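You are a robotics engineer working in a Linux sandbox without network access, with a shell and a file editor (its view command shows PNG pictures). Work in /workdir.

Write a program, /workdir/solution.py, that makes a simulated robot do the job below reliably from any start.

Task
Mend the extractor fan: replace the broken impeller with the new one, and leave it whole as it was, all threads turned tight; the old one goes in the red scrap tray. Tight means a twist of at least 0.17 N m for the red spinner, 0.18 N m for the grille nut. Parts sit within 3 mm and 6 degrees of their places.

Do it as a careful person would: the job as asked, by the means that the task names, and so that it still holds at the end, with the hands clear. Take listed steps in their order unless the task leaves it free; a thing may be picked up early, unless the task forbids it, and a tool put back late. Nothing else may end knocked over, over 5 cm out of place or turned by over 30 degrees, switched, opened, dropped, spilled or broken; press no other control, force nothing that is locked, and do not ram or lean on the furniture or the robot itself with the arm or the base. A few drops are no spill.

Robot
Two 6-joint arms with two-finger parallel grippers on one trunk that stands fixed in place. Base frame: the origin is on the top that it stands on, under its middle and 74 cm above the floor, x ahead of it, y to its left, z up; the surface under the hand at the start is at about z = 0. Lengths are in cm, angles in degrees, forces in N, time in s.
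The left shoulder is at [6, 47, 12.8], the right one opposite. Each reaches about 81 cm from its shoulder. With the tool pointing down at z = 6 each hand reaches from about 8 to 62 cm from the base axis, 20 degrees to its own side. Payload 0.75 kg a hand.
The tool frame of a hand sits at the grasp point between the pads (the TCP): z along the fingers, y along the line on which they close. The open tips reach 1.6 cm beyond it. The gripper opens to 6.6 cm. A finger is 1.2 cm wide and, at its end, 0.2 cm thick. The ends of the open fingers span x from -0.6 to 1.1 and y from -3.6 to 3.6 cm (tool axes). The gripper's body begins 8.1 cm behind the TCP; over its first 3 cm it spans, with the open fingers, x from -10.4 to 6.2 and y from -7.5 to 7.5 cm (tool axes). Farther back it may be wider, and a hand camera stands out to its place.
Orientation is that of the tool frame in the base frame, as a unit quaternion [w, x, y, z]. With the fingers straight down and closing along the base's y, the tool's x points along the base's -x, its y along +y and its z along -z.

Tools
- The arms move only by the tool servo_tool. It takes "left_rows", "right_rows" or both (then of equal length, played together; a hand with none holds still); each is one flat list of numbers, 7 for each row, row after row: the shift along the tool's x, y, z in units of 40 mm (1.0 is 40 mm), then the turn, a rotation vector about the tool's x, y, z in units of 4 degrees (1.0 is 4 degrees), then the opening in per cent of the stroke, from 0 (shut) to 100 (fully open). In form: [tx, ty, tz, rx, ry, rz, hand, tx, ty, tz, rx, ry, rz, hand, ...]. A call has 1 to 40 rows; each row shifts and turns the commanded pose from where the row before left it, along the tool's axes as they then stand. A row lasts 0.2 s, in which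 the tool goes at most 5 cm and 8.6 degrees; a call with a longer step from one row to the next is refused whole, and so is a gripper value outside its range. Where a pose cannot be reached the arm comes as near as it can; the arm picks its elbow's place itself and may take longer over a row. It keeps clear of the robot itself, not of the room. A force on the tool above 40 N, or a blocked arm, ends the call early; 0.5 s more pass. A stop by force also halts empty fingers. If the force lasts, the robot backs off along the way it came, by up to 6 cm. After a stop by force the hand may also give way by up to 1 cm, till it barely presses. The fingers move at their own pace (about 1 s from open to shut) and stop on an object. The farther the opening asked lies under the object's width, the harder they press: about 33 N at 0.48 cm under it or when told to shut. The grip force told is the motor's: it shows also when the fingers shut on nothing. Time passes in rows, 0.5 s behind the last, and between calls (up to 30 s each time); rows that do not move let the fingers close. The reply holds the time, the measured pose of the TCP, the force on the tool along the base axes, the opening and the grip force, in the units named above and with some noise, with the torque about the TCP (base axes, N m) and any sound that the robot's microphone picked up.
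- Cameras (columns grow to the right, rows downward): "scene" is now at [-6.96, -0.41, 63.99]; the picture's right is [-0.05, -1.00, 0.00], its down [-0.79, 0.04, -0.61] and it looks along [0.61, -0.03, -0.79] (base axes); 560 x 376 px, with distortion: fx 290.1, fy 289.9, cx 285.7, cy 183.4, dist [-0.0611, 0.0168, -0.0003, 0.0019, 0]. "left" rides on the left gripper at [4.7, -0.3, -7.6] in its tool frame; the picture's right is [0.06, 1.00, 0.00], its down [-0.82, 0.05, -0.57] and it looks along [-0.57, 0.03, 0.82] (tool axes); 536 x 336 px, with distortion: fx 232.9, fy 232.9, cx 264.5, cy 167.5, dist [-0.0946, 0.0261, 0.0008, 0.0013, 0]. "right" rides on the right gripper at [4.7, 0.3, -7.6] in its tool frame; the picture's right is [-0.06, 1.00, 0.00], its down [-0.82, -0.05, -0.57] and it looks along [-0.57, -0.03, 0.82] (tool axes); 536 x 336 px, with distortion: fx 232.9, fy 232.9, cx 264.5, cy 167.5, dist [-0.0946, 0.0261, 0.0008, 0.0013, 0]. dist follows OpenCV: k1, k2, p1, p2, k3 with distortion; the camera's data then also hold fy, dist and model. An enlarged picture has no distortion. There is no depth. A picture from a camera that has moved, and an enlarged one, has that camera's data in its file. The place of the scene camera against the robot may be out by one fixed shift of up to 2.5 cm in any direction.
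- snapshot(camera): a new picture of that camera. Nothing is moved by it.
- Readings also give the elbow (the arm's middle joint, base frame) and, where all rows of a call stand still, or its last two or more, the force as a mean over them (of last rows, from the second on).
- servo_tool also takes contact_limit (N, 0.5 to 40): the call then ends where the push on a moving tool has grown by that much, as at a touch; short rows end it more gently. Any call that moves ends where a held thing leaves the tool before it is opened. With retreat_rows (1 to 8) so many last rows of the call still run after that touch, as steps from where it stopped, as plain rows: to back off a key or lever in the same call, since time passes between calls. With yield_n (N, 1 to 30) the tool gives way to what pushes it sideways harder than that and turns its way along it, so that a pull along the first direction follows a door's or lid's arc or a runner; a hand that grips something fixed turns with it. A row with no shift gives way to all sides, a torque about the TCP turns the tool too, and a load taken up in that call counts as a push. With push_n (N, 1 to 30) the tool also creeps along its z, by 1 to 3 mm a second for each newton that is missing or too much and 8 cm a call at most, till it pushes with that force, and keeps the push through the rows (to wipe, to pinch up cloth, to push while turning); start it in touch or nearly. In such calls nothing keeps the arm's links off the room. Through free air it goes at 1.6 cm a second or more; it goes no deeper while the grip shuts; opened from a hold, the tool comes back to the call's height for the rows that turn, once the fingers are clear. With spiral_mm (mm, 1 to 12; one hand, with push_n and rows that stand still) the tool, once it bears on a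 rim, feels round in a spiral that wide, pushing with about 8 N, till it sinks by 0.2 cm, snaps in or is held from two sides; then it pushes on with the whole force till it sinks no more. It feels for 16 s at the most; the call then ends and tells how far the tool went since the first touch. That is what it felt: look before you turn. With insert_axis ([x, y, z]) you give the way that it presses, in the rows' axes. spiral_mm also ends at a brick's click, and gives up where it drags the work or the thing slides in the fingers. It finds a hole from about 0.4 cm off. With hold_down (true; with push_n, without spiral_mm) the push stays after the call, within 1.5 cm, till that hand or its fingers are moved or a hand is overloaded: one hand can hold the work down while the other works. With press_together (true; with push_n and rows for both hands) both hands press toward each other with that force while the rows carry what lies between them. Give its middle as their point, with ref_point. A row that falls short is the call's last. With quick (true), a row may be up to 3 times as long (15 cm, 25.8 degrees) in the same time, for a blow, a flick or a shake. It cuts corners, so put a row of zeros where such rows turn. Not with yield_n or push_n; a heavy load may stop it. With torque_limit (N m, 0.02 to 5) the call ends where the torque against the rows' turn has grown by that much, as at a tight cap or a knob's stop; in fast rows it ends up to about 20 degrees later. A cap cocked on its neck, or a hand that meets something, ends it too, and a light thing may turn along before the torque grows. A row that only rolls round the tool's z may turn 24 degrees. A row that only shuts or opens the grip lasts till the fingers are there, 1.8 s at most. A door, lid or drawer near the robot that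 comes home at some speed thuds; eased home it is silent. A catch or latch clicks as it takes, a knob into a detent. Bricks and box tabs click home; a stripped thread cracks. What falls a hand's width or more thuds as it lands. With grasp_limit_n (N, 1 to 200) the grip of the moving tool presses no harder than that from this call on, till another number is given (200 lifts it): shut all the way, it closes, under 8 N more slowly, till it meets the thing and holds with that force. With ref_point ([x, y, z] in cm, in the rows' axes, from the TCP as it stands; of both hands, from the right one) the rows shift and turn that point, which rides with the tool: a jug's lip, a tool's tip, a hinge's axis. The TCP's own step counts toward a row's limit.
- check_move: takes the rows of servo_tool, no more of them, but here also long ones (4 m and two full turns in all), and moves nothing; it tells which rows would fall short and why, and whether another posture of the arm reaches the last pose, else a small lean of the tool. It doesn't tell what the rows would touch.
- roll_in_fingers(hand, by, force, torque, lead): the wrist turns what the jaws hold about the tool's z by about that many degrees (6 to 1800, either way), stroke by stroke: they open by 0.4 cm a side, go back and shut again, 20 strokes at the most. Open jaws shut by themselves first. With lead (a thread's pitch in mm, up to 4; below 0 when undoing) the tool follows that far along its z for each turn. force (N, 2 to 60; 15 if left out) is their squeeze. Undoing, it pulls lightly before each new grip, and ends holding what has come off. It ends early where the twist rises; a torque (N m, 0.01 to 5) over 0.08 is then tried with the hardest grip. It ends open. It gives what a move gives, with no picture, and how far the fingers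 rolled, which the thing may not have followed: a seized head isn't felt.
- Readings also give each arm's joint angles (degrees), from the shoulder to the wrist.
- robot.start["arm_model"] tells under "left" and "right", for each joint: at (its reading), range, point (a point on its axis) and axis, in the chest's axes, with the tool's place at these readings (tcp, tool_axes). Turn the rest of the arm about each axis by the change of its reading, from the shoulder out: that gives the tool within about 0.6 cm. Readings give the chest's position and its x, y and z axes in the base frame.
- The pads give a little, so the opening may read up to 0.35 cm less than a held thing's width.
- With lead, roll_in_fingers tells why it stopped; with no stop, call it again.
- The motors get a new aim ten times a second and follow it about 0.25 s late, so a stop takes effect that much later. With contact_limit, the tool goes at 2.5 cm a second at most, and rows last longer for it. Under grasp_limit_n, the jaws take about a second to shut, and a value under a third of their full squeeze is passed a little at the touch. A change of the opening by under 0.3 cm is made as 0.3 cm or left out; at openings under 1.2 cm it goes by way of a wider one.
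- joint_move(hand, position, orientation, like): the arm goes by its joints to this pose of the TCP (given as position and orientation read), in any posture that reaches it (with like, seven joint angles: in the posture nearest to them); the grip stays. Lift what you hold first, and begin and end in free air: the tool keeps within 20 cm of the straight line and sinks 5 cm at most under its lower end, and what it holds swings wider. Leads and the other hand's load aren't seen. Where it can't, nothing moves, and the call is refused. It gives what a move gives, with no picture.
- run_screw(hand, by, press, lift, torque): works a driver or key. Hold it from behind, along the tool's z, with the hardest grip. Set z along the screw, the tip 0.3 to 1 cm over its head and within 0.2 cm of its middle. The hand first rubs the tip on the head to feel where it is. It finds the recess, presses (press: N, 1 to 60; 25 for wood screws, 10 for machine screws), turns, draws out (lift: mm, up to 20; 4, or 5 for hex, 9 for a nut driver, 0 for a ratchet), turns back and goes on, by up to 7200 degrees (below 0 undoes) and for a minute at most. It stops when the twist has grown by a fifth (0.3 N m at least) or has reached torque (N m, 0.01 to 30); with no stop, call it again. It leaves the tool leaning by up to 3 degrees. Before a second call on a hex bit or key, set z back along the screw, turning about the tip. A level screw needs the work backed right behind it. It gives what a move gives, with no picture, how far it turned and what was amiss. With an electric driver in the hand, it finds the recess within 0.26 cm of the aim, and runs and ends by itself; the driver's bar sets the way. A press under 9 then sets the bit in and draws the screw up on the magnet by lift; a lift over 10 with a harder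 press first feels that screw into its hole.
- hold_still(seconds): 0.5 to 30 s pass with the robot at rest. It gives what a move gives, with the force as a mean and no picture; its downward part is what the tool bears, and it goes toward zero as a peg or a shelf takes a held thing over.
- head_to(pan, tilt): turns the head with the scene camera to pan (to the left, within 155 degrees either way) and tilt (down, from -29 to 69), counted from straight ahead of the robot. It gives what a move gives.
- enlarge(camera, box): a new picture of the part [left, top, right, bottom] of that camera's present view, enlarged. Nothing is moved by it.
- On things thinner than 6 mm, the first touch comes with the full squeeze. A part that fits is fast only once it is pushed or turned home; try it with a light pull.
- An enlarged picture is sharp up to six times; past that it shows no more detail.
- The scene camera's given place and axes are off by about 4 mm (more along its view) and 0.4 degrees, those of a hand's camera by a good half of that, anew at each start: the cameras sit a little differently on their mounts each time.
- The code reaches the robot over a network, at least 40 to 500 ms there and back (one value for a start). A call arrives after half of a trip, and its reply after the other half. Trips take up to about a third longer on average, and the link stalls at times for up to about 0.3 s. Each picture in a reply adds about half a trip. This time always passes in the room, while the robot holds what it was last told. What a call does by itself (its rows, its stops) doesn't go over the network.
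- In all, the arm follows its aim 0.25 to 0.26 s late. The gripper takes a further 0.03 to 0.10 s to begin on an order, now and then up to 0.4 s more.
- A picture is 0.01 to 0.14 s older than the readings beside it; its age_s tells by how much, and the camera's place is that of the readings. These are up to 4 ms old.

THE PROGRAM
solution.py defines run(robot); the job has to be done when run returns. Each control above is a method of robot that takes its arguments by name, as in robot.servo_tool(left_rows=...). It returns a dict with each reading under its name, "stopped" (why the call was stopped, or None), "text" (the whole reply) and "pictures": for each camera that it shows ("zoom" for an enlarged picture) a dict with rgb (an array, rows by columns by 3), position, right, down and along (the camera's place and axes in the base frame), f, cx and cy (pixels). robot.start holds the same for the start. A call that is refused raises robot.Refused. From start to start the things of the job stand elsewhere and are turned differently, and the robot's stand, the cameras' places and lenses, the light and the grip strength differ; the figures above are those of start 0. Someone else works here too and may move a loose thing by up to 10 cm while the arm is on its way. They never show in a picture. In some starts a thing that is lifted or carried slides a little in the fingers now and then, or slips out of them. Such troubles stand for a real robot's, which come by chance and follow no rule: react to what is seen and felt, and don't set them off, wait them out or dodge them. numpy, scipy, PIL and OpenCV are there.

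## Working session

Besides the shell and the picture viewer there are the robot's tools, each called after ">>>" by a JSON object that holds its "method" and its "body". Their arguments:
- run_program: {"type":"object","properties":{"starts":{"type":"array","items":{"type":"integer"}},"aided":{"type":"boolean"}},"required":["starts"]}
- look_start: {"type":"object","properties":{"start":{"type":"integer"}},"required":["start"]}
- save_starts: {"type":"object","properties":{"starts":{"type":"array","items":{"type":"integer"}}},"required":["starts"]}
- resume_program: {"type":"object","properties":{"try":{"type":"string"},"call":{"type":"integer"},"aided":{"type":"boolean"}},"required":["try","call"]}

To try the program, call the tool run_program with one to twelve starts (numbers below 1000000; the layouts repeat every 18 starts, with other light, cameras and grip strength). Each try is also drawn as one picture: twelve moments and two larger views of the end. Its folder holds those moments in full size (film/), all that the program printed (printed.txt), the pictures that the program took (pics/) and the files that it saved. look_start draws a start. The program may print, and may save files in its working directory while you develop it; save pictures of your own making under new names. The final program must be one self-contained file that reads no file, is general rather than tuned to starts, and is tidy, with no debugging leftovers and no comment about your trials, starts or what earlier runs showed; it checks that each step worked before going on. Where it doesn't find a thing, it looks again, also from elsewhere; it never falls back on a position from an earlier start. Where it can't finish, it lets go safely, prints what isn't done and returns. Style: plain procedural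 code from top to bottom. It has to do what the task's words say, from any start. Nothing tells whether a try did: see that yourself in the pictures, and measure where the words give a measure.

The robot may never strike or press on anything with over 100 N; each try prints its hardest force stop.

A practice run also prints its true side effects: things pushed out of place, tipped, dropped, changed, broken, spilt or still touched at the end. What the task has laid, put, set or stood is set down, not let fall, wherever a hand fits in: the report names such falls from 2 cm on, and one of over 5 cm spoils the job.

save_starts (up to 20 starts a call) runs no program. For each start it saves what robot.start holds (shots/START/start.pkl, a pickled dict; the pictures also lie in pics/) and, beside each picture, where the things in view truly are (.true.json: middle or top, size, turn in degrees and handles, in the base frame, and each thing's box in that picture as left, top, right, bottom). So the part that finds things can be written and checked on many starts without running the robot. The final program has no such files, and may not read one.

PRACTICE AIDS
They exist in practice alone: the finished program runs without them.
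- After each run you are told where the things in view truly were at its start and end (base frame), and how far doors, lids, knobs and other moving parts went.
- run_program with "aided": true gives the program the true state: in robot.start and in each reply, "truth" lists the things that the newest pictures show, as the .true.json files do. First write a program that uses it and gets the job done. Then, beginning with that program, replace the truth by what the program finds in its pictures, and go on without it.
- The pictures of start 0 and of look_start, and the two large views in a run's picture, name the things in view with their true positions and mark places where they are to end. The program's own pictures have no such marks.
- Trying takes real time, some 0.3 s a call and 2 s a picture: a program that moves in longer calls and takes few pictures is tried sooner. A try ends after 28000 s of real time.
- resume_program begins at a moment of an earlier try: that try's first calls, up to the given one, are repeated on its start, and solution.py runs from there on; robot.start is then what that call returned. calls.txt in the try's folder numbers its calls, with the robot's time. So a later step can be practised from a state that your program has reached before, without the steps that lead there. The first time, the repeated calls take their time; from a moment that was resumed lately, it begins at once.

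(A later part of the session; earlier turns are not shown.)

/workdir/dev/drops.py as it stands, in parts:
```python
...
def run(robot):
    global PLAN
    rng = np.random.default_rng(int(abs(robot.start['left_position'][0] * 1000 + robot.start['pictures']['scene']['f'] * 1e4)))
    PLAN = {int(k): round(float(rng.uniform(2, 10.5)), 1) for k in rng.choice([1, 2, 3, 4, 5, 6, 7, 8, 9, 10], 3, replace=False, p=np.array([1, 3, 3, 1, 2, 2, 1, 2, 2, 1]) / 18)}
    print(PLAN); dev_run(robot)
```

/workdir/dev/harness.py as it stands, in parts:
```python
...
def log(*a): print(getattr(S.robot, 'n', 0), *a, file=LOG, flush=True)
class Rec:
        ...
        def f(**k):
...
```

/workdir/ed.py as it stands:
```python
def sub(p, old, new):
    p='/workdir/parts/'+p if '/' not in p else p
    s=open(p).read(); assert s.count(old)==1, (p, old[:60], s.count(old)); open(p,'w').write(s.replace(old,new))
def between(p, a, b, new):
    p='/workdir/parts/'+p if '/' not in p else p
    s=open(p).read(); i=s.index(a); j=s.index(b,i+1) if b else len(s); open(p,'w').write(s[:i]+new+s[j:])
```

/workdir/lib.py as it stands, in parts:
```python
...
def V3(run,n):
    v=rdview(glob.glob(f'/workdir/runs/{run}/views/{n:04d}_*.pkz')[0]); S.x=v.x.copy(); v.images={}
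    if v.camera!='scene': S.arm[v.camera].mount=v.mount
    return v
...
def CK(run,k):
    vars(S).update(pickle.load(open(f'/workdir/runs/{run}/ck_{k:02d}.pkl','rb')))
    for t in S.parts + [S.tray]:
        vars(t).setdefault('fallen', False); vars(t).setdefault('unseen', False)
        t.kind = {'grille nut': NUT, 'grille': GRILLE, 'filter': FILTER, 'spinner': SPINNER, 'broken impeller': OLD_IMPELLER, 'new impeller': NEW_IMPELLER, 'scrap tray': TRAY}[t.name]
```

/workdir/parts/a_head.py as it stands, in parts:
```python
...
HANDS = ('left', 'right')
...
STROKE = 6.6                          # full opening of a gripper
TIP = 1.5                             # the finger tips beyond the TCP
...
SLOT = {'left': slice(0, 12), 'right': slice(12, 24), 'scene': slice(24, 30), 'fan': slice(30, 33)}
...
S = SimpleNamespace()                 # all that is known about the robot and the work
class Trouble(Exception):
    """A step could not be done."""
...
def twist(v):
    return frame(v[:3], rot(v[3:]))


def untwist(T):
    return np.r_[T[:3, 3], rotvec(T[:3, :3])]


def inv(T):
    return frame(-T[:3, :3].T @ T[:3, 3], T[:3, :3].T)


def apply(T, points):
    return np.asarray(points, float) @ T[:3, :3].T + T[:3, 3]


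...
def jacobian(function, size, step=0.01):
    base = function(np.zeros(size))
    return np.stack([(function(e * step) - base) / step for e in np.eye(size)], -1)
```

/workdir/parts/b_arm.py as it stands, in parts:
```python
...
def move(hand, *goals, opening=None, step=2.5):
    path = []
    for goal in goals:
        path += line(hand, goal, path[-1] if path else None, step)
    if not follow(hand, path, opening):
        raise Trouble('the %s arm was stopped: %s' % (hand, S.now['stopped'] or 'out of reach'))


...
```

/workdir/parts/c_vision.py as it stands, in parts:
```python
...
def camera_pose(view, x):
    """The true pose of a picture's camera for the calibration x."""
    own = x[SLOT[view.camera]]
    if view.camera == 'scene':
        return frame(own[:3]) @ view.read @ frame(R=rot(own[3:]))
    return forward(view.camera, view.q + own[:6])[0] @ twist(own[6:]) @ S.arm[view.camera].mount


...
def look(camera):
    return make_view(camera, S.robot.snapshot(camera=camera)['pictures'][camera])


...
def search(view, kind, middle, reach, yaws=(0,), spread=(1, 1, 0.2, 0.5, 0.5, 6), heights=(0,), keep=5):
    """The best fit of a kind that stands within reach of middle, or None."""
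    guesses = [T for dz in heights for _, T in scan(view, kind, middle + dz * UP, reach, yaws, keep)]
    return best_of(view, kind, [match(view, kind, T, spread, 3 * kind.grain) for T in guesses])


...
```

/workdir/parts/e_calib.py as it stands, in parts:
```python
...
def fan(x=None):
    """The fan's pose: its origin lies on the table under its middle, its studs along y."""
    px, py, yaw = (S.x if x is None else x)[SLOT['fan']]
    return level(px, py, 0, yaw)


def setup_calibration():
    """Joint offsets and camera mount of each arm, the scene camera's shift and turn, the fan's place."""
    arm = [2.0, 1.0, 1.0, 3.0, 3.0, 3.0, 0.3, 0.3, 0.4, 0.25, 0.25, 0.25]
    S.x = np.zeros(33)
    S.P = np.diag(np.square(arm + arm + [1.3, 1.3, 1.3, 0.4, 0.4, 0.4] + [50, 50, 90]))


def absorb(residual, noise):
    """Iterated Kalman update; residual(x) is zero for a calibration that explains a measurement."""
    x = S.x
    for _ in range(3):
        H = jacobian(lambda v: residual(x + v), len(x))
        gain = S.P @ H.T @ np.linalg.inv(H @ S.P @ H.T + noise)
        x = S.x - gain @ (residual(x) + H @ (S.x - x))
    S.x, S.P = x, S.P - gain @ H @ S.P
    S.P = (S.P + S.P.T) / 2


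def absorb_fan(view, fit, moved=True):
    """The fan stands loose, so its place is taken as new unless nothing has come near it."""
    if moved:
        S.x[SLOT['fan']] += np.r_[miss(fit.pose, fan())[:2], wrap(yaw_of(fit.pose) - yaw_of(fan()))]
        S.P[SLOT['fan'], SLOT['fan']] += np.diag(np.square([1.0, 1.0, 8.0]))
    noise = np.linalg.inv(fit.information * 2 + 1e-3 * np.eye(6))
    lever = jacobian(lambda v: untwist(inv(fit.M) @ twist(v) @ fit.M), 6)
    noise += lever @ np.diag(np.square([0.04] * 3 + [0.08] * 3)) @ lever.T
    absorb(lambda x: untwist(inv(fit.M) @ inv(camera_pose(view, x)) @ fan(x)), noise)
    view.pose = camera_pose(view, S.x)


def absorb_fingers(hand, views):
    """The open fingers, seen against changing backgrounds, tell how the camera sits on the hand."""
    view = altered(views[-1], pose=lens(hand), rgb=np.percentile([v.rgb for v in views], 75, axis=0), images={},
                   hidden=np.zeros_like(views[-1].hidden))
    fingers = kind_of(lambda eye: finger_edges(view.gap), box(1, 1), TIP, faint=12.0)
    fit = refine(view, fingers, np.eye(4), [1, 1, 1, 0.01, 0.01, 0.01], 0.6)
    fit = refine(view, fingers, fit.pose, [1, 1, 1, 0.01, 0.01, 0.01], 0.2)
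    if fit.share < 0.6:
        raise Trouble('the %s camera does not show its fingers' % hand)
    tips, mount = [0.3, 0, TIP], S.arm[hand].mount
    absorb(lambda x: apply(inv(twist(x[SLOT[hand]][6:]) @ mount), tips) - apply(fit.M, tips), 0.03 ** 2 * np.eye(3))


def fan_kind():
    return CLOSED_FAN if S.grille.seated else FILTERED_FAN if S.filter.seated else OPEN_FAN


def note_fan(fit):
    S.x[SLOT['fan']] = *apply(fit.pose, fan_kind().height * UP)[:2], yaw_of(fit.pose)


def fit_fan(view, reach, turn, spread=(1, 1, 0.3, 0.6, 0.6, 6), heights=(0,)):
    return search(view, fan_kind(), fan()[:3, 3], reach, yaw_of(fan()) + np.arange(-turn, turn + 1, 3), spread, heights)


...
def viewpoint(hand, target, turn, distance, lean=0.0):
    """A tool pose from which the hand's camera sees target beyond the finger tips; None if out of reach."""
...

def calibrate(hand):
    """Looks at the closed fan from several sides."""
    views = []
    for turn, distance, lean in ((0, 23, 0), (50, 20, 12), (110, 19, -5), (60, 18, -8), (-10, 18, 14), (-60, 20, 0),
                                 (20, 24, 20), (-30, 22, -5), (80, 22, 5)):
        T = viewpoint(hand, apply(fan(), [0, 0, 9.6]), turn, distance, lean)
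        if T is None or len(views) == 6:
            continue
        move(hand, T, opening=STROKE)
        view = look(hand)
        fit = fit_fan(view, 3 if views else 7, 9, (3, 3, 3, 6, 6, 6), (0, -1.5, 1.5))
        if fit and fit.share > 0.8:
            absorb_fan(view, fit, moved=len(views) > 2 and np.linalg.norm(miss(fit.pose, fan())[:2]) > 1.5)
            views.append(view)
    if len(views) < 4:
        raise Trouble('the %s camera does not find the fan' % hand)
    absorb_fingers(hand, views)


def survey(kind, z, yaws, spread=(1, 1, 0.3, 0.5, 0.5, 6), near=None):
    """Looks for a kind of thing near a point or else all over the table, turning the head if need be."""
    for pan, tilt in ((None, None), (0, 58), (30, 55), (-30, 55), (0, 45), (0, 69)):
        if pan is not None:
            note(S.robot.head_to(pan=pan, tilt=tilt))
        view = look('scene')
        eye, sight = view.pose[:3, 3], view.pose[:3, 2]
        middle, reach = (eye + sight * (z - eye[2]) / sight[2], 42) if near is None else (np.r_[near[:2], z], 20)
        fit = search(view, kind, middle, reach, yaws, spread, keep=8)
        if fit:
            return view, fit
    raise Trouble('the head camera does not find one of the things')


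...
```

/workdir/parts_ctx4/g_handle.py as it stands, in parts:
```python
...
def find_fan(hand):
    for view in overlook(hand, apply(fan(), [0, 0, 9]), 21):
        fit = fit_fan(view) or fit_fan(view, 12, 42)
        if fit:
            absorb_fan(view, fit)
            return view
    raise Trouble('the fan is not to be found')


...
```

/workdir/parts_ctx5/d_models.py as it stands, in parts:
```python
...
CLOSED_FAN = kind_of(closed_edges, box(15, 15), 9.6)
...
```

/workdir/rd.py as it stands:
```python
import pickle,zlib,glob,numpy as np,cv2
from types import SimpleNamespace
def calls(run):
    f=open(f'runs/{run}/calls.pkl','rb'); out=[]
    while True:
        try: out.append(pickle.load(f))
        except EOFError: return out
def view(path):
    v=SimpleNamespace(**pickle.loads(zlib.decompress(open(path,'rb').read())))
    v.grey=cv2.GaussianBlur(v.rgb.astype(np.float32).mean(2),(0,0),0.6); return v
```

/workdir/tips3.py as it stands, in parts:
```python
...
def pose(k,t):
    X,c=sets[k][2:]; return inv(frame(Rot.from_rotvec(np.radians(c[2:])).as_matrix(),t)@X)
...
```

```bash
cd /workdir; cat parts/h_threads.py parts/i_run.py parts/z_main.py
```

```text
# ---------------------------------------------------------------- the threads

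LEAD = 0.1 / 360            # cm for each degree
SWEEP = 310.0               # the wrist's longest stroke
TIGHT = 0.29                # N m, the twist that is aimed at
TIGHT_ENOUGH = 0.22         # N m, what will do where the fingers slip before that
HOLD_DOWN = 12.0            # N, enough to keep the loose fan from turning


def turn_fan(goal, shift, turn):
    """Turns the closed fan by its handle, as it stands, till it is within shift and turn of goal."""
    hand = S.main
    rest(S.helper)
    find_fan(hand)
    for attempt in range(5):
        error = miss(goal, fan())
        if np.linalg.norm(error[:2]) < max(shift, 0.5 * attempt) and abs(error[5]) < max(turn, 2.5 * attempt):
            return
        if reach_round(hand, S.grille) and shut(hand, S.grille):
            grasp = inv(fan()) @ tool(hand)
            move(hand, goal @ grasp)
            settle(hand, goal @ grasp, 0.2, 0.3, 3)
            turned = tool(hand) @ inv(grasp)
            S.x[SLOT['fan']] = *turned[:2, 3], yaw_of(turned)
        release(hand, S.grille)
        find_fan(hand)
    raise Trouble('the fan cannot be turned')


def face(thing):
    """Turns the fan so that a nut is on the main hand's side."""
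    if thing.kind is NUT:
        turn_fan(level(*S.home[:2, 3], 0, 0 if thing.seat[1, 3] * SIDE[S.main] > 0 else 180), 1.5, 6)


def steadying_pose():
    """The helper's shut fingers on the grille, leaning back past the other nut and out of the main hand's way.
    They come from the nearer side of that nut, unless the wrist would be nearly straight there."""
    hand, options = S.helper, []
    for side in (-1, 1):
        spot = apply(level(*fan()[:3, 3], wrap(yaw_of(fan()), 180)), [2.5 * side, 2.5 * SIDE[hand], 9.75])
        away = unit([-0.36 * side, -SIDE[hand], 0])
        R = rot(50 * np.cross(away, UP)) @ down(spot, heading(away) + 90 * SIDE[hand])[:3, :3]
        options.append(within_reach(hand, frame(spot - TIP * R[:, 2], R)))
    q = posture(hand, options[0])
    return options[int(q is None or q[4] < 20)]


def steady(thing):
    """While a nut is turned hard, the helper holds the fan down."""
    if thing.kind is NUT:
        goal = steadying_pose()
        travel(S.helper, raised(goal, 3.5), 0)
        settle(S.helper, raised(goal, 1.3), 0.2, 0.3, 3)
        sink(S.helper, raised(goal, -1.0))
        press(S.helper, HOLD_DOWN)


def unsteady(thing):
    if thing.kind is NUT:
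        stay(S.helper)
        move(S.helper, within_reach(S.helper, raised(tool(S.helper), 3.5)), step=0.7)
        rest(S.helper)


def wrist(hand):
    """The wrist's roll, clockwise."""
    return -SIDE[hand] * S.arm[hand].command[5]


def roll_to(hand, angle):
    roll(hand, angle - wrist(hand))


def see_knob(hand, thing):
    """Measures a knob on its thread, and the fan about it.  Gives its place and how high it stands over its seat;
    where only the fan shows well, that tells the place."""
    view = view_past(hand)
    fit = search(view, thing.kind, place(thing)[:3, 3], 1.2, spread=(1, 1, 0.2, 0.1, 0.1, 6), keep=3)
    if fit is None:
        return track_fan(view, place(thing)[:3, 3]) and place(thing)[:3, 3], thing.rise
    S.x[SLOT['fan']][:2] += miss(fit.pose, place(thing))[:2]
    housing = track_fan(view, fit.pose[:3, 3])
    return fit.pose[:3, 3], miss(fit.pose, (housing.pose if housing else fan()) @ thing.seat)[2]


def grip_knob(hand, thing, push=0.0):
    """Grips a knob on its thread, with the wrist's axis on the thread's, and leans on it."""
    at, _ = see_knob(hand, thing)
    if at is None:
        return False
    settle(hand, down((at[0], at[1], place(thing)[2, 3] + thing.kind.grip), yaw_of(tool(hand))), 0.07, 0.15, 4)
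    if shut(hand, thing):
        return not push or press(hand, push)
    if gap(hand) < 0.5 and not thing.tight:                     # it has fallen off its thread
        mislay(thing, place(thing))
    return False


def ungrip(hand, thing):
    stay(hand, opening_for(thing), 3)


def loosen(hand, thing):
    """The first half turn, with the fan held down.  Short strokes keep the hand's motor away from the helper."""
    for stroke in range(2):
        roll_to(hand, 45 - 110 * SIDE[hand])
        if stroke == 0:
            steady(thing)
        thing.tight = not (grip_knob(hand, thing, thing.kind.push) and roll(hand, -95, rate=6))
        ungrip(hand, thing)
        if thing.tight:
            break
        thing.rise += 95 * LEAD
    unsteady(thing)


def comes_off(hand, thing):
    """Tries whether the gripped knob can be lifted without the fan."""
    T, seat = tool(hand), thing.seat[:3, 3]
    move(hand, raised(T, 1.0), step=0.25)
    fit = track_fan(view_past(hand), apply(fan(), seat))
    if fit and apply(fit.pose, seat)[2] - seat[2] < 0.35:
        thing.rise += tool(hand)[2, 3] - T[2, 3]
        return True
    sink(hand, T)
    return False


def unscrew(hand, thing):
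    """Begins with the open fingers round the knob, and ends holding it, clear of its thread."""
    if thing.tight:
        loosen(hand, thing)
    for _ in range(0 if thing.tight else 14):
        roll_to(hand, SWEEP / 2)
        if not grip_knob(hand, thing):
            return False
        roll(hand, -SWEEP)
        thing.rise += SWEEP * LEAD
        free, thing.rise = thing.rise > thing.kind.travel + 0.02, min(thing.rise, thing.kind.travel)
        if free and comes_off(hand, thing):
            return True
        ungrip(hand, thing)
    return False


def run_down(hand, thing):
    """Turns a knob down its thread to just short of its seat, where the loose fan would begin to turn along.
    False if the thread doesn't take."""
    while thing.rise > 80 * LEAD:
        by = min(SWEEP, thing.rise / LEAD - 70)
        roll_to(hand, -SWEEP / 2)
        if not grip_knob(hand, thing, max(3.0, thing.kind.push)):
            return False
        before = wrist(hand)
        free = roll(hand, by, rate=16, torque_limit=0.15)
        thing.rise -= (wrist(hand) - before) * LEAD
        ungrip(hand, thing)
        if not free and thing.rise < 250 * LEAD:
            break
        if not free and wrist(hand) - before < 60:
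            return False
    if see_knob(hand, thing)[1] > 0.42:
        thing.rise = thing.kind.travel
    return thing.rise < thing.kind.travel


def felt_twist(hand, by):
    roll(hand, by, rate=3.1, pause=2)
    return S.now[hand + '_moment'][2]


def twist_stroke(hand, thing, idle):
    """Turns the gripped knob on in small steps till it is tight.  Gives the greatest twist beyond the idle one."""
    felt, most = [], 0.0
    while most < TIGHT and len(felt) * thing.kind.notch < 100 and gap(hand) > thing.kind.width - 0.3:
        felt.append(felt_twist(hand, thing.kind.notch) - idle)
        most = max(most, sum(felt[-3:]) / 3)
    return most


def tighten(hand, thing):
    """Tightens a knob with the fan held down.  The wrist's own friction is felt first, with open fingers."""
    begin, twists = -50 - 110 * SIDE[hand], []
    roll_to(hand, begin)
    steady(thing)
    idle = np.mean([felt_twist(hand, 9) for _ in range(9)][1:]) + 0.003 * thing.kind.push
    while len(twists) < 9 and max(twists, default=0) < TIGHT and sum(np.greater(twists, TIGHT_ENOUGH)) < 4:
        roll_to(hand, begin)
        twists.append(twist_stroke(hand, thing, idle) if grip_knob(hand, thing, thing.kind.push) else 0.0)
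        ungrip(hand, thing)
    unsteady(thing)
    thing.rise, thing.tight = 0.0, True
    return max(twists) > TIGHT_ENOUGH


def screw_on(hand, thing):
    """Screws a knob tight that rests on its thread."""
    for stage in (run_down, tighten):
        if stage is tighten:
            face(thing)
        if not any(reach_round(hand, thing) for _ in range(3)):
            return False
        done = stage(hand, thing)
        release(hand, thing)
        if not done:
            return False
    return True


# ---------------------------------------------------------------- the job

def part(name, kind, seat, pose=None):
    """A thing of the job.  Its seat is its pose in the fan's frame; pose counts while it lies elsewhere."""
    return SimpleNamespace(name=name, kind=kind, seat=seat, pose=pose, seated=pose is None, held=False, fallen=False,
                           unseen=False, tight=True, rise=0.0, spot=None)


def get_ready():
    """Calibrates arms and cameras on the fan, finds the other things, and plans where the parts will lie."""
    setup_calibration()
    S.nuts = [part('grille nut', NUT, level(0, y, 9.6, 0)) for y in (6.4, -6.4)]
    S.grille = part('grille', GRILLE, level(0, 0, 7.2, 0))
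    S.filter = part('filter', FILTER, level(0, 0, 7.2, 90))
    S.spinner = part('spinner', SPINNER, level(0, 0, 5.5, 0))
    S.old = part('broken impeller', OLD_IMPELLER, level(0, 0, 2.9, 0))
    for hand in HANDS:
        rest(hand)
    absorb_fan(*survey(CLOSED_FAN, 0, range(-90, 90, 4), (1, 1, 1.5, 0.5, 0.5, 6)))
    for hand in HANDS:
        calibrate(hand)
        rest(hand)
    view = closer(look('scene'), apply(fan(), [0, 0, 8]), 13)
    fit = fit_fan(view, 3, 3, (1, 1, 1, 0.5, 0.5, 3))
    if fit:
        absorb_fan(view, fit, moved=False)
    S.home = fan()
    S.tray = part('scrap tray', TRAY, None, surveyed(TRAY, BOARD_TOP, range(-45, 45, 5)))
    S.board = surveyed(BOARD, 0, np.arange(-30, 30.1, 1.5), near=(S.home + S.tray.pose)[:3, 3] / 2)
    S.new = part('new impeller', NEW_IMPELLER, S.old.seat, surveyed(NEW_IMPELLER, BOARD_TOP, [0]))
    S.parts = [S.old, S.new, S.grille, S.filter, *S.nuts, S.spinner]
    S.main = 'left' if S.tray.pose[1, 3] < S.home[1, 3] else 'right'
    S.helper = OTHER[S.main]
    plan_spots()


def plan_spots():
    if tool_for(S.helper, S.old, place(S.old)) is None:
        S.old.spot = free_spot(S.old, HANDS)
    for thing in S.parts[2:]:
        thing.spot = free_spot(thing, [S.main])


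def remove(thing):
    face(thing)
    carry(thing, lambda: free_spot(thing, [S.main]), park)


def tray_floor():
    spy(look('scene'), S.tray, 14)
    return level(*S.tray.pose[:2, 3], TRAY_FLOOR, 0)


def scrap(thing):
    for _ in range(3):
        hand = carry(thing, tray_floor, lambda hand, held: set_down(hand, held, tray_floor()))
        find(hand, S.tray)
        find(hand, thing)
        if np.abs((inv(S.tray.pose) @ thing.pose)[:2, 3]).max() < 2:
            return
    raise Trouble('the %s is not in the tray' % thing.name)


def install(thing):
    for _ in range(3):
        face(thing)
        hand = carry(thing, lambda: fan() @ thing.seat, mount)
        if (screw_on if thing.kind.travel else sits_well)(hand, thing):
            return
    raise Trouble('the %s is not in its place' % thing.name)


def steps():
    order = sorted(S.nuts, key=lambda nut: -SIDE[S.main] * place(nut)[1, 3]) + [S.grille, S.filter, S.spinner]
    return [(remove, thing) for thing in order] + [(scrap, S.old), (install, S.new)] + [(install, thing) for thing in order[::-1]]


def let_go():
    """Puts down what a hand still holds, and takes both hands away."""
    for hand in HANDS:
        try:
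            thing = S.arm[hand].held
            if thing is None:
                stay(hand, gap(hand) + 1.4, 4)
            else:
                park(hand, thing)
            rest(hand)
        except (Trouble, S.robot.Refused) as trouble:
            print('The %s hand could not get clear: %s' % (hand, trouble))


def persist(step, *arguments):
    """Does a step; after a mishap it lets go and begins that step anew."""
    for last in (False, False, True):
        try:
            return step(*arguments)
        except (Trouble, S.robot.Refused) as trouble:
            print('Mishap: %s' % trouble)
            let_go()
            if last or any(S.arm[hand].held for hand in HANDS):
                raise Trouble(trouble)


def finish():
    turn_fan(S.home, 0.3, 2)
    for hand in HANDS:
        rest(hand)


def run(robot):
    S.robot, left = robot, None
    setup_arms(robot.start)
    try:
        persist(get_ready)
        left = steps()
        while left:
            persist(*left[0])
            del left[0]
        persist(finish)
    except Trouble as trouble:
        undone = ['%s the %s' % (step.__name__, thing.name) for step, thing in left or []] + ['turn the fan back']
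        print('Stopped: %s.  Not done: %s.' % (trouble, 'the whole job' if left is None else ', '.join(undone)))
```

```bash
cd /workdir; cp -r parts parts_ctx7; cat tmp/cal5.py; cat lib.py | head -80; cat mk.py; cat dev/go.py; cat dev/harness.py | head -120
```

```text
from reg import *
import sys
def replay(run,verbose):
    CK(run,0); S.grille.seated=True
    fs=sorted(glob.glob(f'runs/{run}/views/*.pkz')); setup_calibration(); out=[]; first={}
    L=[int(l.split()[0]) for l in open(f'runs/{run}/log.txt') if 'absorb_fingers' in l or 'LETGO' in l][:2]
    fs=[f for f in fs if int(f.split('/')[-1][:4])<=L[1]]
    P=S.P; x=S.x.copy(); ims=[]
    for f in fs:
        n=int(f.split('/')[-1][:4]); v=V3(run,n); S.x=x; v.pose=camera_pose(v,S.x)
        if v.camera=='scene':
            eye, sight = v.pose[:3, 3], v.pose[:3, 2]; fit=search(v,CLOSED_FAN,eye-sight*eye[2]/sight[2],42,range(-90,90,4),(1,1,1.5,.5,.5,6),keep=8); absorb_fan(v,fit); x=S.x.copy(); continue
        k=first.setdefault(v.camera,[]); fit=fit_fan(v,3 if k else 7,9,(3,3,3,6,6,6),(0,-1.5,1.5))
        if not fit or fit.share<=.8: out.append('-'); continue
        res=lambda x: untwist(inv(fit.M) @ inv(camera_pose(v, x)) @ fan(x))
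        noise = np.linalg.inv(fit.information * 2 + 1e-3 * np.eye(6)); lever = jacobian(lambda u: untwist(inv(fit.M) @ twist(u) @ fit.M), 6); noise += lever @ np.diag(np.square([0.04] * 3 + [0.08] * 3)) @ lever.T
        H=jacobian(lambda u: res(S.x+u),33); r=res(S.x); m=np.sqrt(r@np.linalg.solve(H@S.P@H.T+noise,r))
        out.append('%.2f:%.0f'%(fit.share,m))
        if verbose: print(n,v.camera,round(fit.share,2),round(fit.seen,2),r,round(m,1)); ims.append(dots(v,fit.uv,fit.good,1))
        absorb_fan(v,fit,moved=len(k)>2 and np.linalg.norm(miss(fit.pose, fan())[:2]) > 1.5); k.append(1); x=S.x.copy()
    if verbose: show(ims[6:],3)
    return run[-3:]+' '+' '.join(out).replace('0.','.').replace('1.00','1')
if __name__=='__main__':
    replay('024_start131',1)
    from multiprocessing import Pool
    print('\n'.join(Pool(2).starmap(replay,[(d[5:],0) for d in sorted(glob.glob('runs/02[34]_*'))])))
import glob, pickle
exec(''.join(open(f).read() for f in sorted(glob.glob('/workdir/parts/*.py'))))
from rd import calls, view as rdview
from PIL import Image, ImageDraw
np.set_printoptions(suppress=True, linewidth=200, precision=2)
def ck(path): vars(S).update(pickle.load(open(path,'rb')))
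def V(run,n):
    v=rdview(glob.glob(f'/workdir/runs/{run}/views/{n:04d}_*.pkz')[0]); v.pose=camera_pose(v,S.x); return v
def topview(v,T,z,half,res=0.02,gamma=1.0):
    u=np.arange(-half,half,res)+res/2
    X,Y=np.meshgrid(-u,-u,indexing='ij')
    uv=project(v,apply(T,np.stack([X,Y,np.full_like(X,z)],-1)))
    im=sample(v.rgb,uv,cv2.INTER_CUBIC)
    return (255*(im/255.)**gamma).astype(np.uint8)
def grid(im,half,res=0.02,step=1):
    im=im.copy(); n=im.shape[0]
    for k in np.arange(-int(half),int(half)+1,step):
        p=int(round((half-k)/res))
        if 0<=p<n:
            for q in np.arange(-int(half),int(half)+1,step):
                r=int(round((half-q)/res)); cv2.drawMarker(im,(p,r),(255,0,0) if (k or q) else (0,255,0),cv2.MARKER_CROSS,7,1)
    return im
def show(ims,cols,path='/workdir/tmp/a.png'):
    h=max(i.shape[0] for i in ims); w=max(i.shape[1] for i in ims)
    W=np.zeros((h*((len(ims)+cols-1)//cols),w*cols,3),np.uint8)
    for k,i in enumerate(ims): W[(k//cols)*h:(k//cols)*h+i.shape[0],(k%cols)*w:(k%cols)*w+i.shape[1]]=i if i.ndim==3 else i[...,None]
    Image.fromarray(W).save(path)
def dots(v,uv,good=None,sc=2,gamma=1.0,box=None):
    im=cv2.resize((255*(v.rgb/255.)**gamma).astype(np.uint8),None,fx=sc,fy=sc,interpolation=cv2.INTER_CUBIC)
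    for k,p in enumerate(np.reshape(uv,(-1,2))):
        c=(0,255,0) if good is None or good[k] else (255,0,0)
        cv2.circle(im,(int(round(((p[0]+.5)*sc-.5)*16)),int(round(((p[1]+.5)*sc-.5)*16))),14,c,-1,cv2.LINE_AA,4)
    if box is not None: im=im[int(box[1]*sc):int(box[3]*sc),int(box[0]*sc):int(box[2]*sc)]
    return im
def V2(run,n):
    """an old-format view with its own calibration"""
    v=rdview(glob.glob(f'/workdir/runs/{run}/views/{n:04d}_*.pkz')[0]); S.x=v.x.copy(); v.images={}
    if v.camera!='scene' and hasattr(v,'mount'): S.arm[v.camera].mount=v.mount
    v.pose=camera_pose(v,S.x); return v
def tr(v,name): return [o for o in v.truth if name in o['name'] and 'centre' in o]
def FAN(): return level(S.x[30],S.x[31],0,S.x[32])
def TOOL(v): return forward(v.camera,v.q+offsets(v.camera))[0]
def V3(run,n):
    v=rdview(glob.glob(f'/workdir/runs/{run}/views/{n:04d}_*.pkz')[0]); S.x=v.x.copy(); v.images={}
    if v.camera!='scene': S.arm[v.camera].mount=v.mount
    return v
def start(s): st=pickle.load(open(f'/workdir/shots/{s%18}/start.pkl','rb')); setup_calibration(); setup_arms(st)
def CK(run,k):
    vars(S).update(pickle.load(open(f'/workdir/runs/{run}/ck_{k:02d}.pkl','rb')))
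    for t in S.parts + [S.tray]:
        vars(t).setdefault('fallen', False); vars(t).setdefault('unseen', False)
        t.kind = {'grille nut': NUT, 'grille': GRILLE, 'filter': FILTER, 'spinner': SPINNER, 'broken impeller': OLD_IMPELLER, 'new impeller': NEW_IMPELLER, 'scrap tray': TRAY}[t.name]
import sys,glob
src=''.join(open(f).read() for f in sorted(glob.glob('parts/*.py')))
if len(sys.argv)>1:
    src+=open('dev/harness.py').read()+''.join('\n'+open(f).read() for f in sys.argv[1:])
open('solution.py','w').write(src)
compile(src,'solution.py','exec')
def run(robot): dev_run(robot)


# ================= dev harness
import pickle, os, zlib, time as _time, traceback, sys as _sys
np.set_printoptions(suppress=True, linewidth=250, precision=2)
LOG = open('log.txt', 'w')
def log(*a): print(getattr(S.robot, 'n', 0), *a, file=LOG, flush=True)
class Rec:
    def __init__(s, robot): s.r = robot; s.start = robot.start; s.Refused = robot.Refused; s.n = 0; s.log = open('calls.pkl', 'wb'); s.txt = open('mycalls.txt', 'w'); s.truth = robot.start.get('truth')
    def __getattr__(s, name):
        def f(**k):
            r = getattr(s.r, name)(**k); s.n += 1
            if r.get('truth'): s.truth = r['truth']
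            pickle.dump((s.n, name, k, {a: b for a, b in r.items() if a != 'pictures'}), s.log); s.log.flush()
            extra = [l for l in r['text'].split('\n') if l and not l.startswith(('left_', 'right_', 'chest', 'head', 'clock', 'left joints', 'right joints', 'taken'))]
            h = 'left' if 'left_rows' in k else 'right'
            print(s.n, name, r.get('clock'), {a: (len(b) // 7 if 'rows' in a else b) for a, b in k.items()}, r.get(h + '_position', ''), r.get(h + '_wrist_force', ''), r.get(h + '_moment', ''), r.get(h + '_finger_gap', ''), r['stopped'] or '', extra or '', _sys._getframe(2).f_code.co_name, file=s.txt, flush=True)
            if name == 'servo_tool' and (r['stopped'] or extra): log('  !!', r['stopped'], extra)
            return r
        return f
def checkpoint(name):
    d = {k: v for k, v in vars(S).items() if k != 'robot'}
    kinds = [(t, t.kind) for t in S.parts + [S.tray]]
    for t, _ in kinds: t.kind = None
    pickle.dump(d, open('ck_%s.pkl' % name, 'wb'))
    for t, k in kinds: t.kind = k
    log('CK', name, S.now['clock'], round(_time.time() - T0))
def restore(path):
    d = pickle.load(open(path, 'rb')); vars(S).update(d)
    for t in S.parts + [S.tray]:
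        vars(t).setdefault('fallen', False); vars(t).setdefault('unseen', False)
        t.kind = {'grille nut': NUT, 'grille': GRILLE, 'filter': FILTER, 'spinner': SPINNER, 'broken impeller': OLD_IMPELLER, 'new impeller': NEW_IMPELLER, 'scrap tray': TRAY}[t.name]
T0 = _time.time()
_mv = make_view
def make_view(camera, picture):
    v = _mv(camera, picture)
    v.n = S.robot.n
    os.makedirs('views', exist_ok=True)
    d = {k: a for k, a in vars(v).items() if k not in ('images',)}
    d['x'] = S.x.copy(); d['truth'] = S.robot.truth
    if camera != 'scene':
        d['mount'] = S.arm[camera].mount; d['grasp'] = S.arm[camera].held and S.arm[camera].held.grasp
    open('views/%04d_%s.pkz' % (v.n, camera), 'wb').write(zlib.compress(pickle.dumps(d), 1))
    return v
TN = {'grille nut': 'grille nut', 'grille': 'fan grille', 'filter': 'dust filter', 'spinner': 'spinner', 'broken impeller': 'broken imp', 'new impeller': 'new imp', 'scrap tray': 'scrap'}
def truth(name, near=None):
    c = [o for o in S.robot.truth or [] if TN.get(name, name) in o['name'] and 'centre' in o]
    if near is not None: c.sort(key=lambda o: np.linalg.norm(np.array(o['centre'][:2]) - near[:2]))
    return c[0] if c else None
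def tt(name, near=None):
    o = truth(name, near)
    return 'T[%s %s z%s y%s t%s]' % (name[:4], o['centre'][:2], o['foot_top_z'][0], o['yaw'], o['tilt']) if o else ''
def r2(a): return np.round(a, 2).tolist()
def P6(T): return r2(np.r_[T[:3, 3], yaw_of(T), tilt_of(T)])
def watch(name, after):
    f = globals()[name]
    def g(*a, **k):
        r = f(*a, **k)
        try: log(name, after(r, *a, **k))
        except Exception as e: log(name, 'LOGFAIL', repr(e))
        return r
    g.__name__ = name; globals()[name] = g
fanlog = lambda r, v, *a, **k: (v.camera, v.n, r and (r2([r.share, r.seen]), r2(miss(r.pose, S.lastfan)), r2(P6(r.pose)[:2] + P6(r.pose)[3:4])), tt('housing'))
for _n in ('seek_fan', 'track_fan'):
    watch(_n, fanlog)
    def _w(f):
        def g(*a): S.lastfan = fan(); return f(*a)
        return g
    globals()[_n] = _w(globals()[_n])
watch('absorb_fingers', lambda r, h, v: r2(S.x[SLOT[h]]))
watch('surveyed', lambda r, *a, **k: P6(r))
watch('spy_fallen', lambda r, v, t: (v.n, t.name, r, P6(t.pose), tt(t.name, t.pose[:3, 3])))
watch('see_filter', lambda r, h: r is not None and (r2(untwist(inv(S.filter.seat) @ r)), tt('filter')))
watch('spy', lambda r, v, t, reach, *a, **k: (v.n, t.name, reach, r, P6(t.pose), tt(t.name, t.pose[:3, 3])))
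watch('check_hold', lambda r, h: (r, r2(untwist(down((0, 0, 0), 0) @ S.arm[h].held.grasp)), gap(h), tt(S.arm[h].held.name, tool(h)[:3, 3]), P6(tool(h) @ S.arm[h].held.grasp)))
watch('settle', lambda r, h, g, *a: (r, r2(miss(g, tool(h)))))
watch('hover', lambda r, h, g: r2(miss(g, tool(h))))
watch('sink', lambda r, h, g: (r2([0, r]), P6(tool(h)), r2(miss(g, tool(h))[:2]), S.now[h + '_wrist_force']))
watch('shut', lambda r, h, t: (r, gap(h)))
watch('press', lambda r, h, f: (r, P6(tool(h)), S.now[h + '_wrist_force']))
watch('see_knob', lambda r, h, t: (r[1] and r2(r[1]), r2(t.rise), r[1] and r2(r[0] - tool(h)[:3, 3]), tt(t.name, place(t)[:3, 3])))
watch('see_stud', lambda r, h, t: r is not None and r2((inv(fan() @ t.seat) @ r)[:3, 3]))
watch('felt_twist', lambda r, h, by: (r, r2(wrist(h)), r2(S.arm[h].command[5] - S.arm[h].q[5])))
watch('twist_stroke', lambda r, h, t, idle: (r2([r, idle]), gap(h), tt(t.name, place(t)[:3, 3])))
watch('free_spot', lambda r, t, h: (t.name, P6(r)))
watch('ground', lambda r, t, p: '') if 0 else 0
for _n in ('comes_off', 'reach_round', 'take', 'mount', 'set_down', 'run_down', 'tighten', 'unscrew'):
    watch(_n, lambda r, h, t, *a: (h, t.name, r, tt(t.name, tool(h)[:3, 3])))
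_lg = let_go
def let_go():
    log('LETGO', traceback.format_exc()[-900:].replace('\n', '|')); look('scene'); _lg()
_lose = lose
def lose(hand):
    t = S.arm[hand].held; log('DROPPED', t.name, P6(tool(hand)), gap(hand), tt(t.name, tool(hand)[:3, 3])); look('scene'); look(hand); _lose(hand)
def dev_run(robot, ck=None, n=0, stop=99):
    robot = Rec(robot)
    try:
        if ck:
            S.robot = robot; robot.n = n; restore(ck); note(robot.start)
        else:
            S.robot = robot; setup_arms(robot.start); persist(get_ready); S.todo = [(s.__name__, t) for s, t in steps()]; S.k = 0; checkpoint('00')
        while S.k < min(stop, len(S.todo)):
            name, thing = S.todo[S.k]; log('=====', S.k, name, thing.name)
            persist(globals()[name], thing); S.k += 1; checkpoint('%02d' % S.k)
        if S.k == len(S.todo):
            log('=====', 12, 'finish'); persist(finish)
            look('scene'); print('FINISHED', S.now['clock'], 'real', round(_time.time() - T0))
    except Exception:
        log(traceback.format_exc()); print(traceback.format_exc()[-300:]); look('scene'); look('left'); look('right')
```

```bash
cd /workdir; cat ed.py; cat > tmp/e1.py <<'EOF'
from ed import *
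between('e_calib', 'def absorb(residual', 'def absorb_fingers', '''def absorb(residual, noise):
    """Iterated Kalman update; residual(x) is zero for a calibration that explains a measurement.
    False if the measurement disagrees with what is known."""
    x = S.x
    for _ in range(3):
        H = jacobian(lambda v: residual(x + v), len(x))
        weight, surprise = np.linalg.inv(H @ S.P @ H.T + noise), residual(x) + H @ (S.x - x)
        x = S.x - S.P @ H.T @ weight @ surprise
    if surprise @ weight @ surprise > 7 ** 2:
        return False
    P = S.P - S.P @ H.T @ weight @ H @ S.P
    S.x, S.P = x, (P + P.T) / 2
    return True


def absorb_fan(view, fit):
    noise = np.linalg.inv(fit.information * 2 + 1e-3 * np.eye(6))
    lever = jacobian(lambda v: untwist(inv(fit.M) @ twist(v) @ fit.M), 6)
    noise += lever @ np.diag(np.square([0.04] * 3 + [0.08] * 3)) @ lever.T
    return absorb(lambda x: untwist(inv(fit.M) @ inv(camera_pose(view, x)) @ fan(x)), noise)


''')
between('e_calib', "    if fit.share < 0.6:\n        raise Trouble('the %s camera does not show", 'def fan_kind', '''    tips, mount = [0.3, 0, TIP], S.arm[hand].mount
    return fit.share > 0.6 and absorb(
        lambda x: apply(inv(twist(x[SLOT[hand]][6:]) @ mount), tips) - apply(fit.M, tips), 0.03 ** 2 * np.eye(3))


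''')
between('e_calib', 'def calibrate(hand)', 'def survey(', '''def absorb_views(views):
    """The clearest pictures are taken in first, and guide the fits in the others.  Gives how many agree."""
    def fitted(view, reach):
        view.pose = camera_pose(view, S.x)
        return fit_fan(view, reach, 9, (3, 3, 3, 6, 6, 6), (0, -1.5, 1.5))

    def share(fit):
        return fit.share if fit else 0

    agreeing = 0
    for view, first in sorted([(view, fitted(view, 7)) for view in views], key=lambda pair: -share(pair[1])):
        fit = max(first, fitted(view, 3), key=share)
        agreeing += share(fit) > 0.8 and absorb_fan(view, fit)
    return agreeing


def calibrate(hand):
    """Looks at the closed fan from several sides."""
    views = []
    for turn, distance, lean in ((0, 23, 0), (50, 21, 12), (110, 20, -5), (60, 19, -8), (-10, 19, 14), (-60, 21, 0),
                                 (20, 24, 20), (-30, 22, -5), (80, 22, 5)):
        T = viewpoint(hand, apply(fan(), [0, 0, 9.6]), turn, distance, lean)
        if T is not None and len(views) < 6:
            move(hand, T, opening=STROKE)
            views.append(look(hand))
    if absorb_views(views) < 4 or not absorb_fingers(hand, views):
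        raise Trouble('the %s camera could not be calibrated on the fan' % hand)


''')
sub('i_run', "    absorb_fan(*survey(CLOSED_FAN, 0, range(-90, 90, 4), (1, 1, 1.5, 0.5, 0.5, 6)))\n", "    view, fit = survey(CLOSED_FAN, 0, range(-90, 90, 4), (1, 1, 1.5, 0.5, 0.5, 6))\n    note_fan(fit)\n    absorb_fan(view, fit)\n")
sub('i_run', "absorb_fan(view, fit, moved=False)", "absorb_fan(view, fit)")
EOF
python3 -c "import sys; sys.path.insert(0,'.'); exec(open('tmp/e1.py').read())"
cat > tmp/cal6.py <<'EOF'
import sys; sys.path.insert(0,'/workdir')
from reg import *
import lib, time
def replay(run):
    CK(run,0); S.grille.seated=True; old=S.x.copy()
    fs=sorted(glob.glob(f'runs/{run}/views/*.pkz')); setup_calibration(); out=[]
    L=[int(l.split()[0]) for l in open(f'runs/{run}/log.txt') if 'absorb_fingers' in l or 'LETGO' in l][:2]
    fs=[f for f in fs if int(f.split('/')[-1][:4])<=L[1]]
    x=S.x.copy(); vs=[V3(run,int(f.split('/')[-1][:4])) for f in fs]; S.x=x
    v=vs[0]; v.pose=camera_pose(v,S.x)
    eye, sight = v.pose[:3, 3], v.pose[:3, 2]; fit=search(v,CLOSED_FAN,eye-sight*eye[2]/sight[2],42,range(-90,90,4),(1,1,1.5,.5,.5,6),keep=8); note_fan(fit); out.append(absorb_fan(v,fit))
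    g=absorb_views.__globals__; ab=g['absorb_fan']
    def spyab(v,fit):
        res=lambda x: untwist(inv(fit.M) @ inv(camera_pose(v, x)) @ fan(x))
        noise = np.linalg.inv(fit.information * 2 + 1e-3 * np.eye(6)); lever = jacobian(lambda u: untwist(inv(fit.M) @ twist(u) @ fit.M), 6); noise += lever @ np.diag(np.square([0.04] * 3 + [0.08] * 3)) @ lever.T
        H=jacobian(lambda u: res(S.x+u),33); r=res(S.x); m=np.sqrt(r@np.linalg.solve(H@S.P@H.T+noise,r))
        ok=ab(v,fit); out.append('%d:%.0f%s'%(100*fit.share,m,'' if ok else '!')); return ok
    g['absorb_fan']=spyab; t=time.time()
    for h in HANDS:
        hv=[v for v in vs if v.camera==h]
        out.append(absorb_views(hv)); out.append(absorb_fingers(h,hv))
    g['absorb_fan']=ab
    d=np.abs(S.x-old)
    return run[-3:]+' '+' '.join(map(str,out)).replace('True','T')+' dq %.2f dm %.2f t%.0f'%(max(d[:6].max(),d[12:18].max()),max(d[6:9].max(),d[18:21].max()),time.time()-t)
if __name__=='__main__':
    from multiprocessing import Pool
    print('\n'.join(Pool(2).map(replay,[d[5:] for d in sorted(glob.glob('runs/02[34]_*')) if glob.glob(d+'/ck_00.pkl')])))
EOF
OMP_NUM_THREADS=1 timeout 560 python3 tmp/cal6.py
```

```text
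def sub(p, old, new):
    p='/workdir/parts/'+p if '/' not in p else p
    s=open(p).read(); assert s.count(old)==1, (p, old[:60], s.count(old)); open(p,'w').write(s.replace(old,new))
def between(p, a, b, new):
    p='/workdir/parts/'+p if '/' not in p else p
    s=open(p).read(); i=s.index(a); j=s.index(b,i+1) if b else len(s); open(p,'w').write(s[:i]+new+s[j:])Traceback (most recent call last):
  File "<string>", line 1, in <module>
    import sys; sys.path.insert(0,'.'); exec(open('tmp/e1.py').read())
                                        ~~~~^^^^^^^^^^^^^^^^^^^^^^^^^^
  File "<string>", line 2, in <module>
  File "/workdir/ed.py", line 6, in between
    s=open(p).read(); i=s.index(a); j=s.index(b,i+1) if b else len(s); open(p,'w').write(s[:i]+new+s[j:])
      ~~~~^^^
FileNotFoundError: [Errno 2] No such file or directory: '/workdir/parts/e_calib'
multiprocessing.pool.RemoteTraceback: 
"""
Traceback (most recent call last):
  File "/workdir/tmp/cal6.py", line 12, in replay
    g=absorb_views.__globals__; ab=g['absorb_fan']
      ^^^^^^^^^^^^
NameError: name 'absorb_views' is not defined. Did you mean: 'absorb_fingers'?
"""

The above exception was the direct cause of the following exception:

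Traceback (most recent call last):
  File "/workdir/tmp/cal6.py", line 27, in <module>
    print('\n'.join(Pool(2).map(replay,[d[5:] for d in sorted(glob.glob('runs/02[34]_*')) if glob.glob(d+'/ck_00.pkl')])))
                    ~~~~~~~~~~~^^^^^^^^^^^^^^^^^^^^^^^^^^^^^^^^^^^^^^^^^^^^^^^^^^^^^^^^^^^^^^^^^^^^^^^^^^^^^^^^^^^^^^^^^
NameError: name 'absorb_views' is not defined
```

```bash
cd /workdir; cat > ed.py <<'EOF'
def _p(p): return p if '/' in p else '/workdir/parts/'+p+('' if p.endswith('.py') else '.py')
def sub(p, old, new):
    p=_p(p); s=open(p).read(); assert s.count(old)==1, (p, old[:60], s.count(old)); open(p,'w').write(s.replace(old,new))
def between(p, a, b, new):
    p=_p(p); s=open(p).read(); i=s.index(a); j=s.index(b,i+1) if b else len(s); open(p,'w').write(s[:i]+new+s[j:])
EOF
python3 -c "import sys; sys.path.insert(0,'.'); exec(open('tmp/e1.py').read())" && OMP_NUM_THREADS=1 timeout 560 python3 tmp/cal6.py 2>&1 | tail -30
```

```text
111 T 100:1 99:2 99:2 99:2 99:2 99:2 6 T 99:2 99:1 98:1 96:1 93:1 91:1 6 T dq 0.04 dm 0.00 t13
112 T 100:1 100:2 100:2 99:2 98:1 98:2 6 T 98:2 97:2 97:2 96:2 94:2 93:3 6 T dq 0.01 dm 0.00 t13
113 T 100:1 100:2 99:1 98:1 97:1 93:1 6 T 98:1 92:2 89:1 88:1 83:14! 90:1 5 T dq 0.54 dm 0.02 t13
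114 T 100:1 100:2 100:2 100:1 99:2 96:3 6 T 99:1 99:2 96:2 91:3 91:2 85:2 6 T dq 0.02 dm 0.00 t13
116 T 100:2 100:1 100:1 95:1 94:1 94:1 6 T 96:2 95:2 95:2 94:2 93:2 91:1 6 T dq 0.02 dm 0.00 t13
117 T 100:1 100:2 99:1 99:1 98:1 98:2 6 T 100:1 100:2 100:1 100:1 98:1 98:1 6 T dq 0.04 dm 0.00 t13
118 T 100:1 100:1 99:3 97:3 97:1 96:2 6 T 100:2 99:2 100:2 98:3 95:2 91:2 6 T dq 0.06 dm 0.00 t13
119 T 100:1 99:1 98:1 98:3 96:2 96:4 6 T 99:1 99:3 99:3 99:1 98:2 94:2 6 T dq 0.04 dm 0.00 t13
121 T 100:2 100:2 100:2 99:2 98:3 98:2 6 T 100:2 100:2 99:1 99:2 98:1 98:1 6 T dq 0.04 dm 0.00 t12
123 T 100:1 99:1 99:1 99:1 98:3 98:1 6 T 100:2 100:2 100:1 99:1 99:1 96:1 6 T dq 0.02 dm 0.00 t13
124 T 99:2 98:1 98:3 97:2 97:2 94:3 6 T 97:2 95:2 91:1 86:2 84:1 93:2 6 T dq 0.01 dm 0.00 t13
125 T 99:1 97:2 97:2 96:2 95:4 93:2 6 T 100:2 98:1 98:1 98:1 98:1 98:1 6 T dq 0.03 dm 0.00 t12
126 T 100:1 98:3 94:3 91:4 90:1 89:3 6 T 97:2 96:2 95:2 94:2 93:1 92:2 6 T dq 0.23 dm 0.03 t13
127 T 100:2 100:1 98:0 97:1 96:1 94:1 6 T 100:2 99:2 98:1 98:1 97:2 94:1 6 T dq 0.02 dm 0.00 t13
128 T 100:1 100:0 100:1 100:1 99:1 99:1 6 T 100:3 99:2 98:3 91:3 91:1 89:3 6 T dq 0.11 dm 0.00 t13
129 T 100:1 100:1 100:2 100:1 100:1 99:2 6 T 100:2 98:2 98:1 97:1 92:1 90:1 6 T dq 0.04 dm 0.00 t13
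130 T 100:1 100:2 99:2 99:2 97:3 96:2 6 T 100:2 100:2 99:1 97:1 97:1 95:1 6 T dq 0.03 dm 0.00 t13
131 T 100:1 99:1 99:2 98:2 96:3 90:3 6 T 95:1 92:1 90:1 85:1 90:1 87:1 6 T dq 0.31 dm 0.01 t13
132 T 100:1 100:2 100:2 100:2 99:1 94:3 6 T 99:1 99:2 98:1 97:1 97:1 95:2 6 T dq 0.04 dm 0.00 t13
133 T 100:2 100:2 100:1 100:0 100:1 99:1 6 T 100:1 100:2 99:1 99:1 98:1 95:1 6 T dq 0.04 dm 0.00 t12
134 T 100:2 99:2 96:2 92:2 91:3 90:3 6 T 97:2 92:4 92:3 90:4 87:3 86:1 6 T dq 0.12 dm 0.00 t12
135 T 100:2 100:2 100:1 100:1 99:1 99:1 6 T 100:1 100:2 100:2 100:2 99:1 99:1 6 T dq 0.06 dm 0.00 t13
136 T 100:1 99:2 97:2 96:4 91:3 89:2 6 T 100:2 100:1 100:3 99:2 98:3 92:2 6 T dq 0.12 dm 0.00 t12
137 T 100:1 100:2 100:1 99:1 99:1 98:1 6 T 99:1 99:2 99:1 97:1 97:2 95:1 6 T dq 0.14 dm 0.01 t12
```

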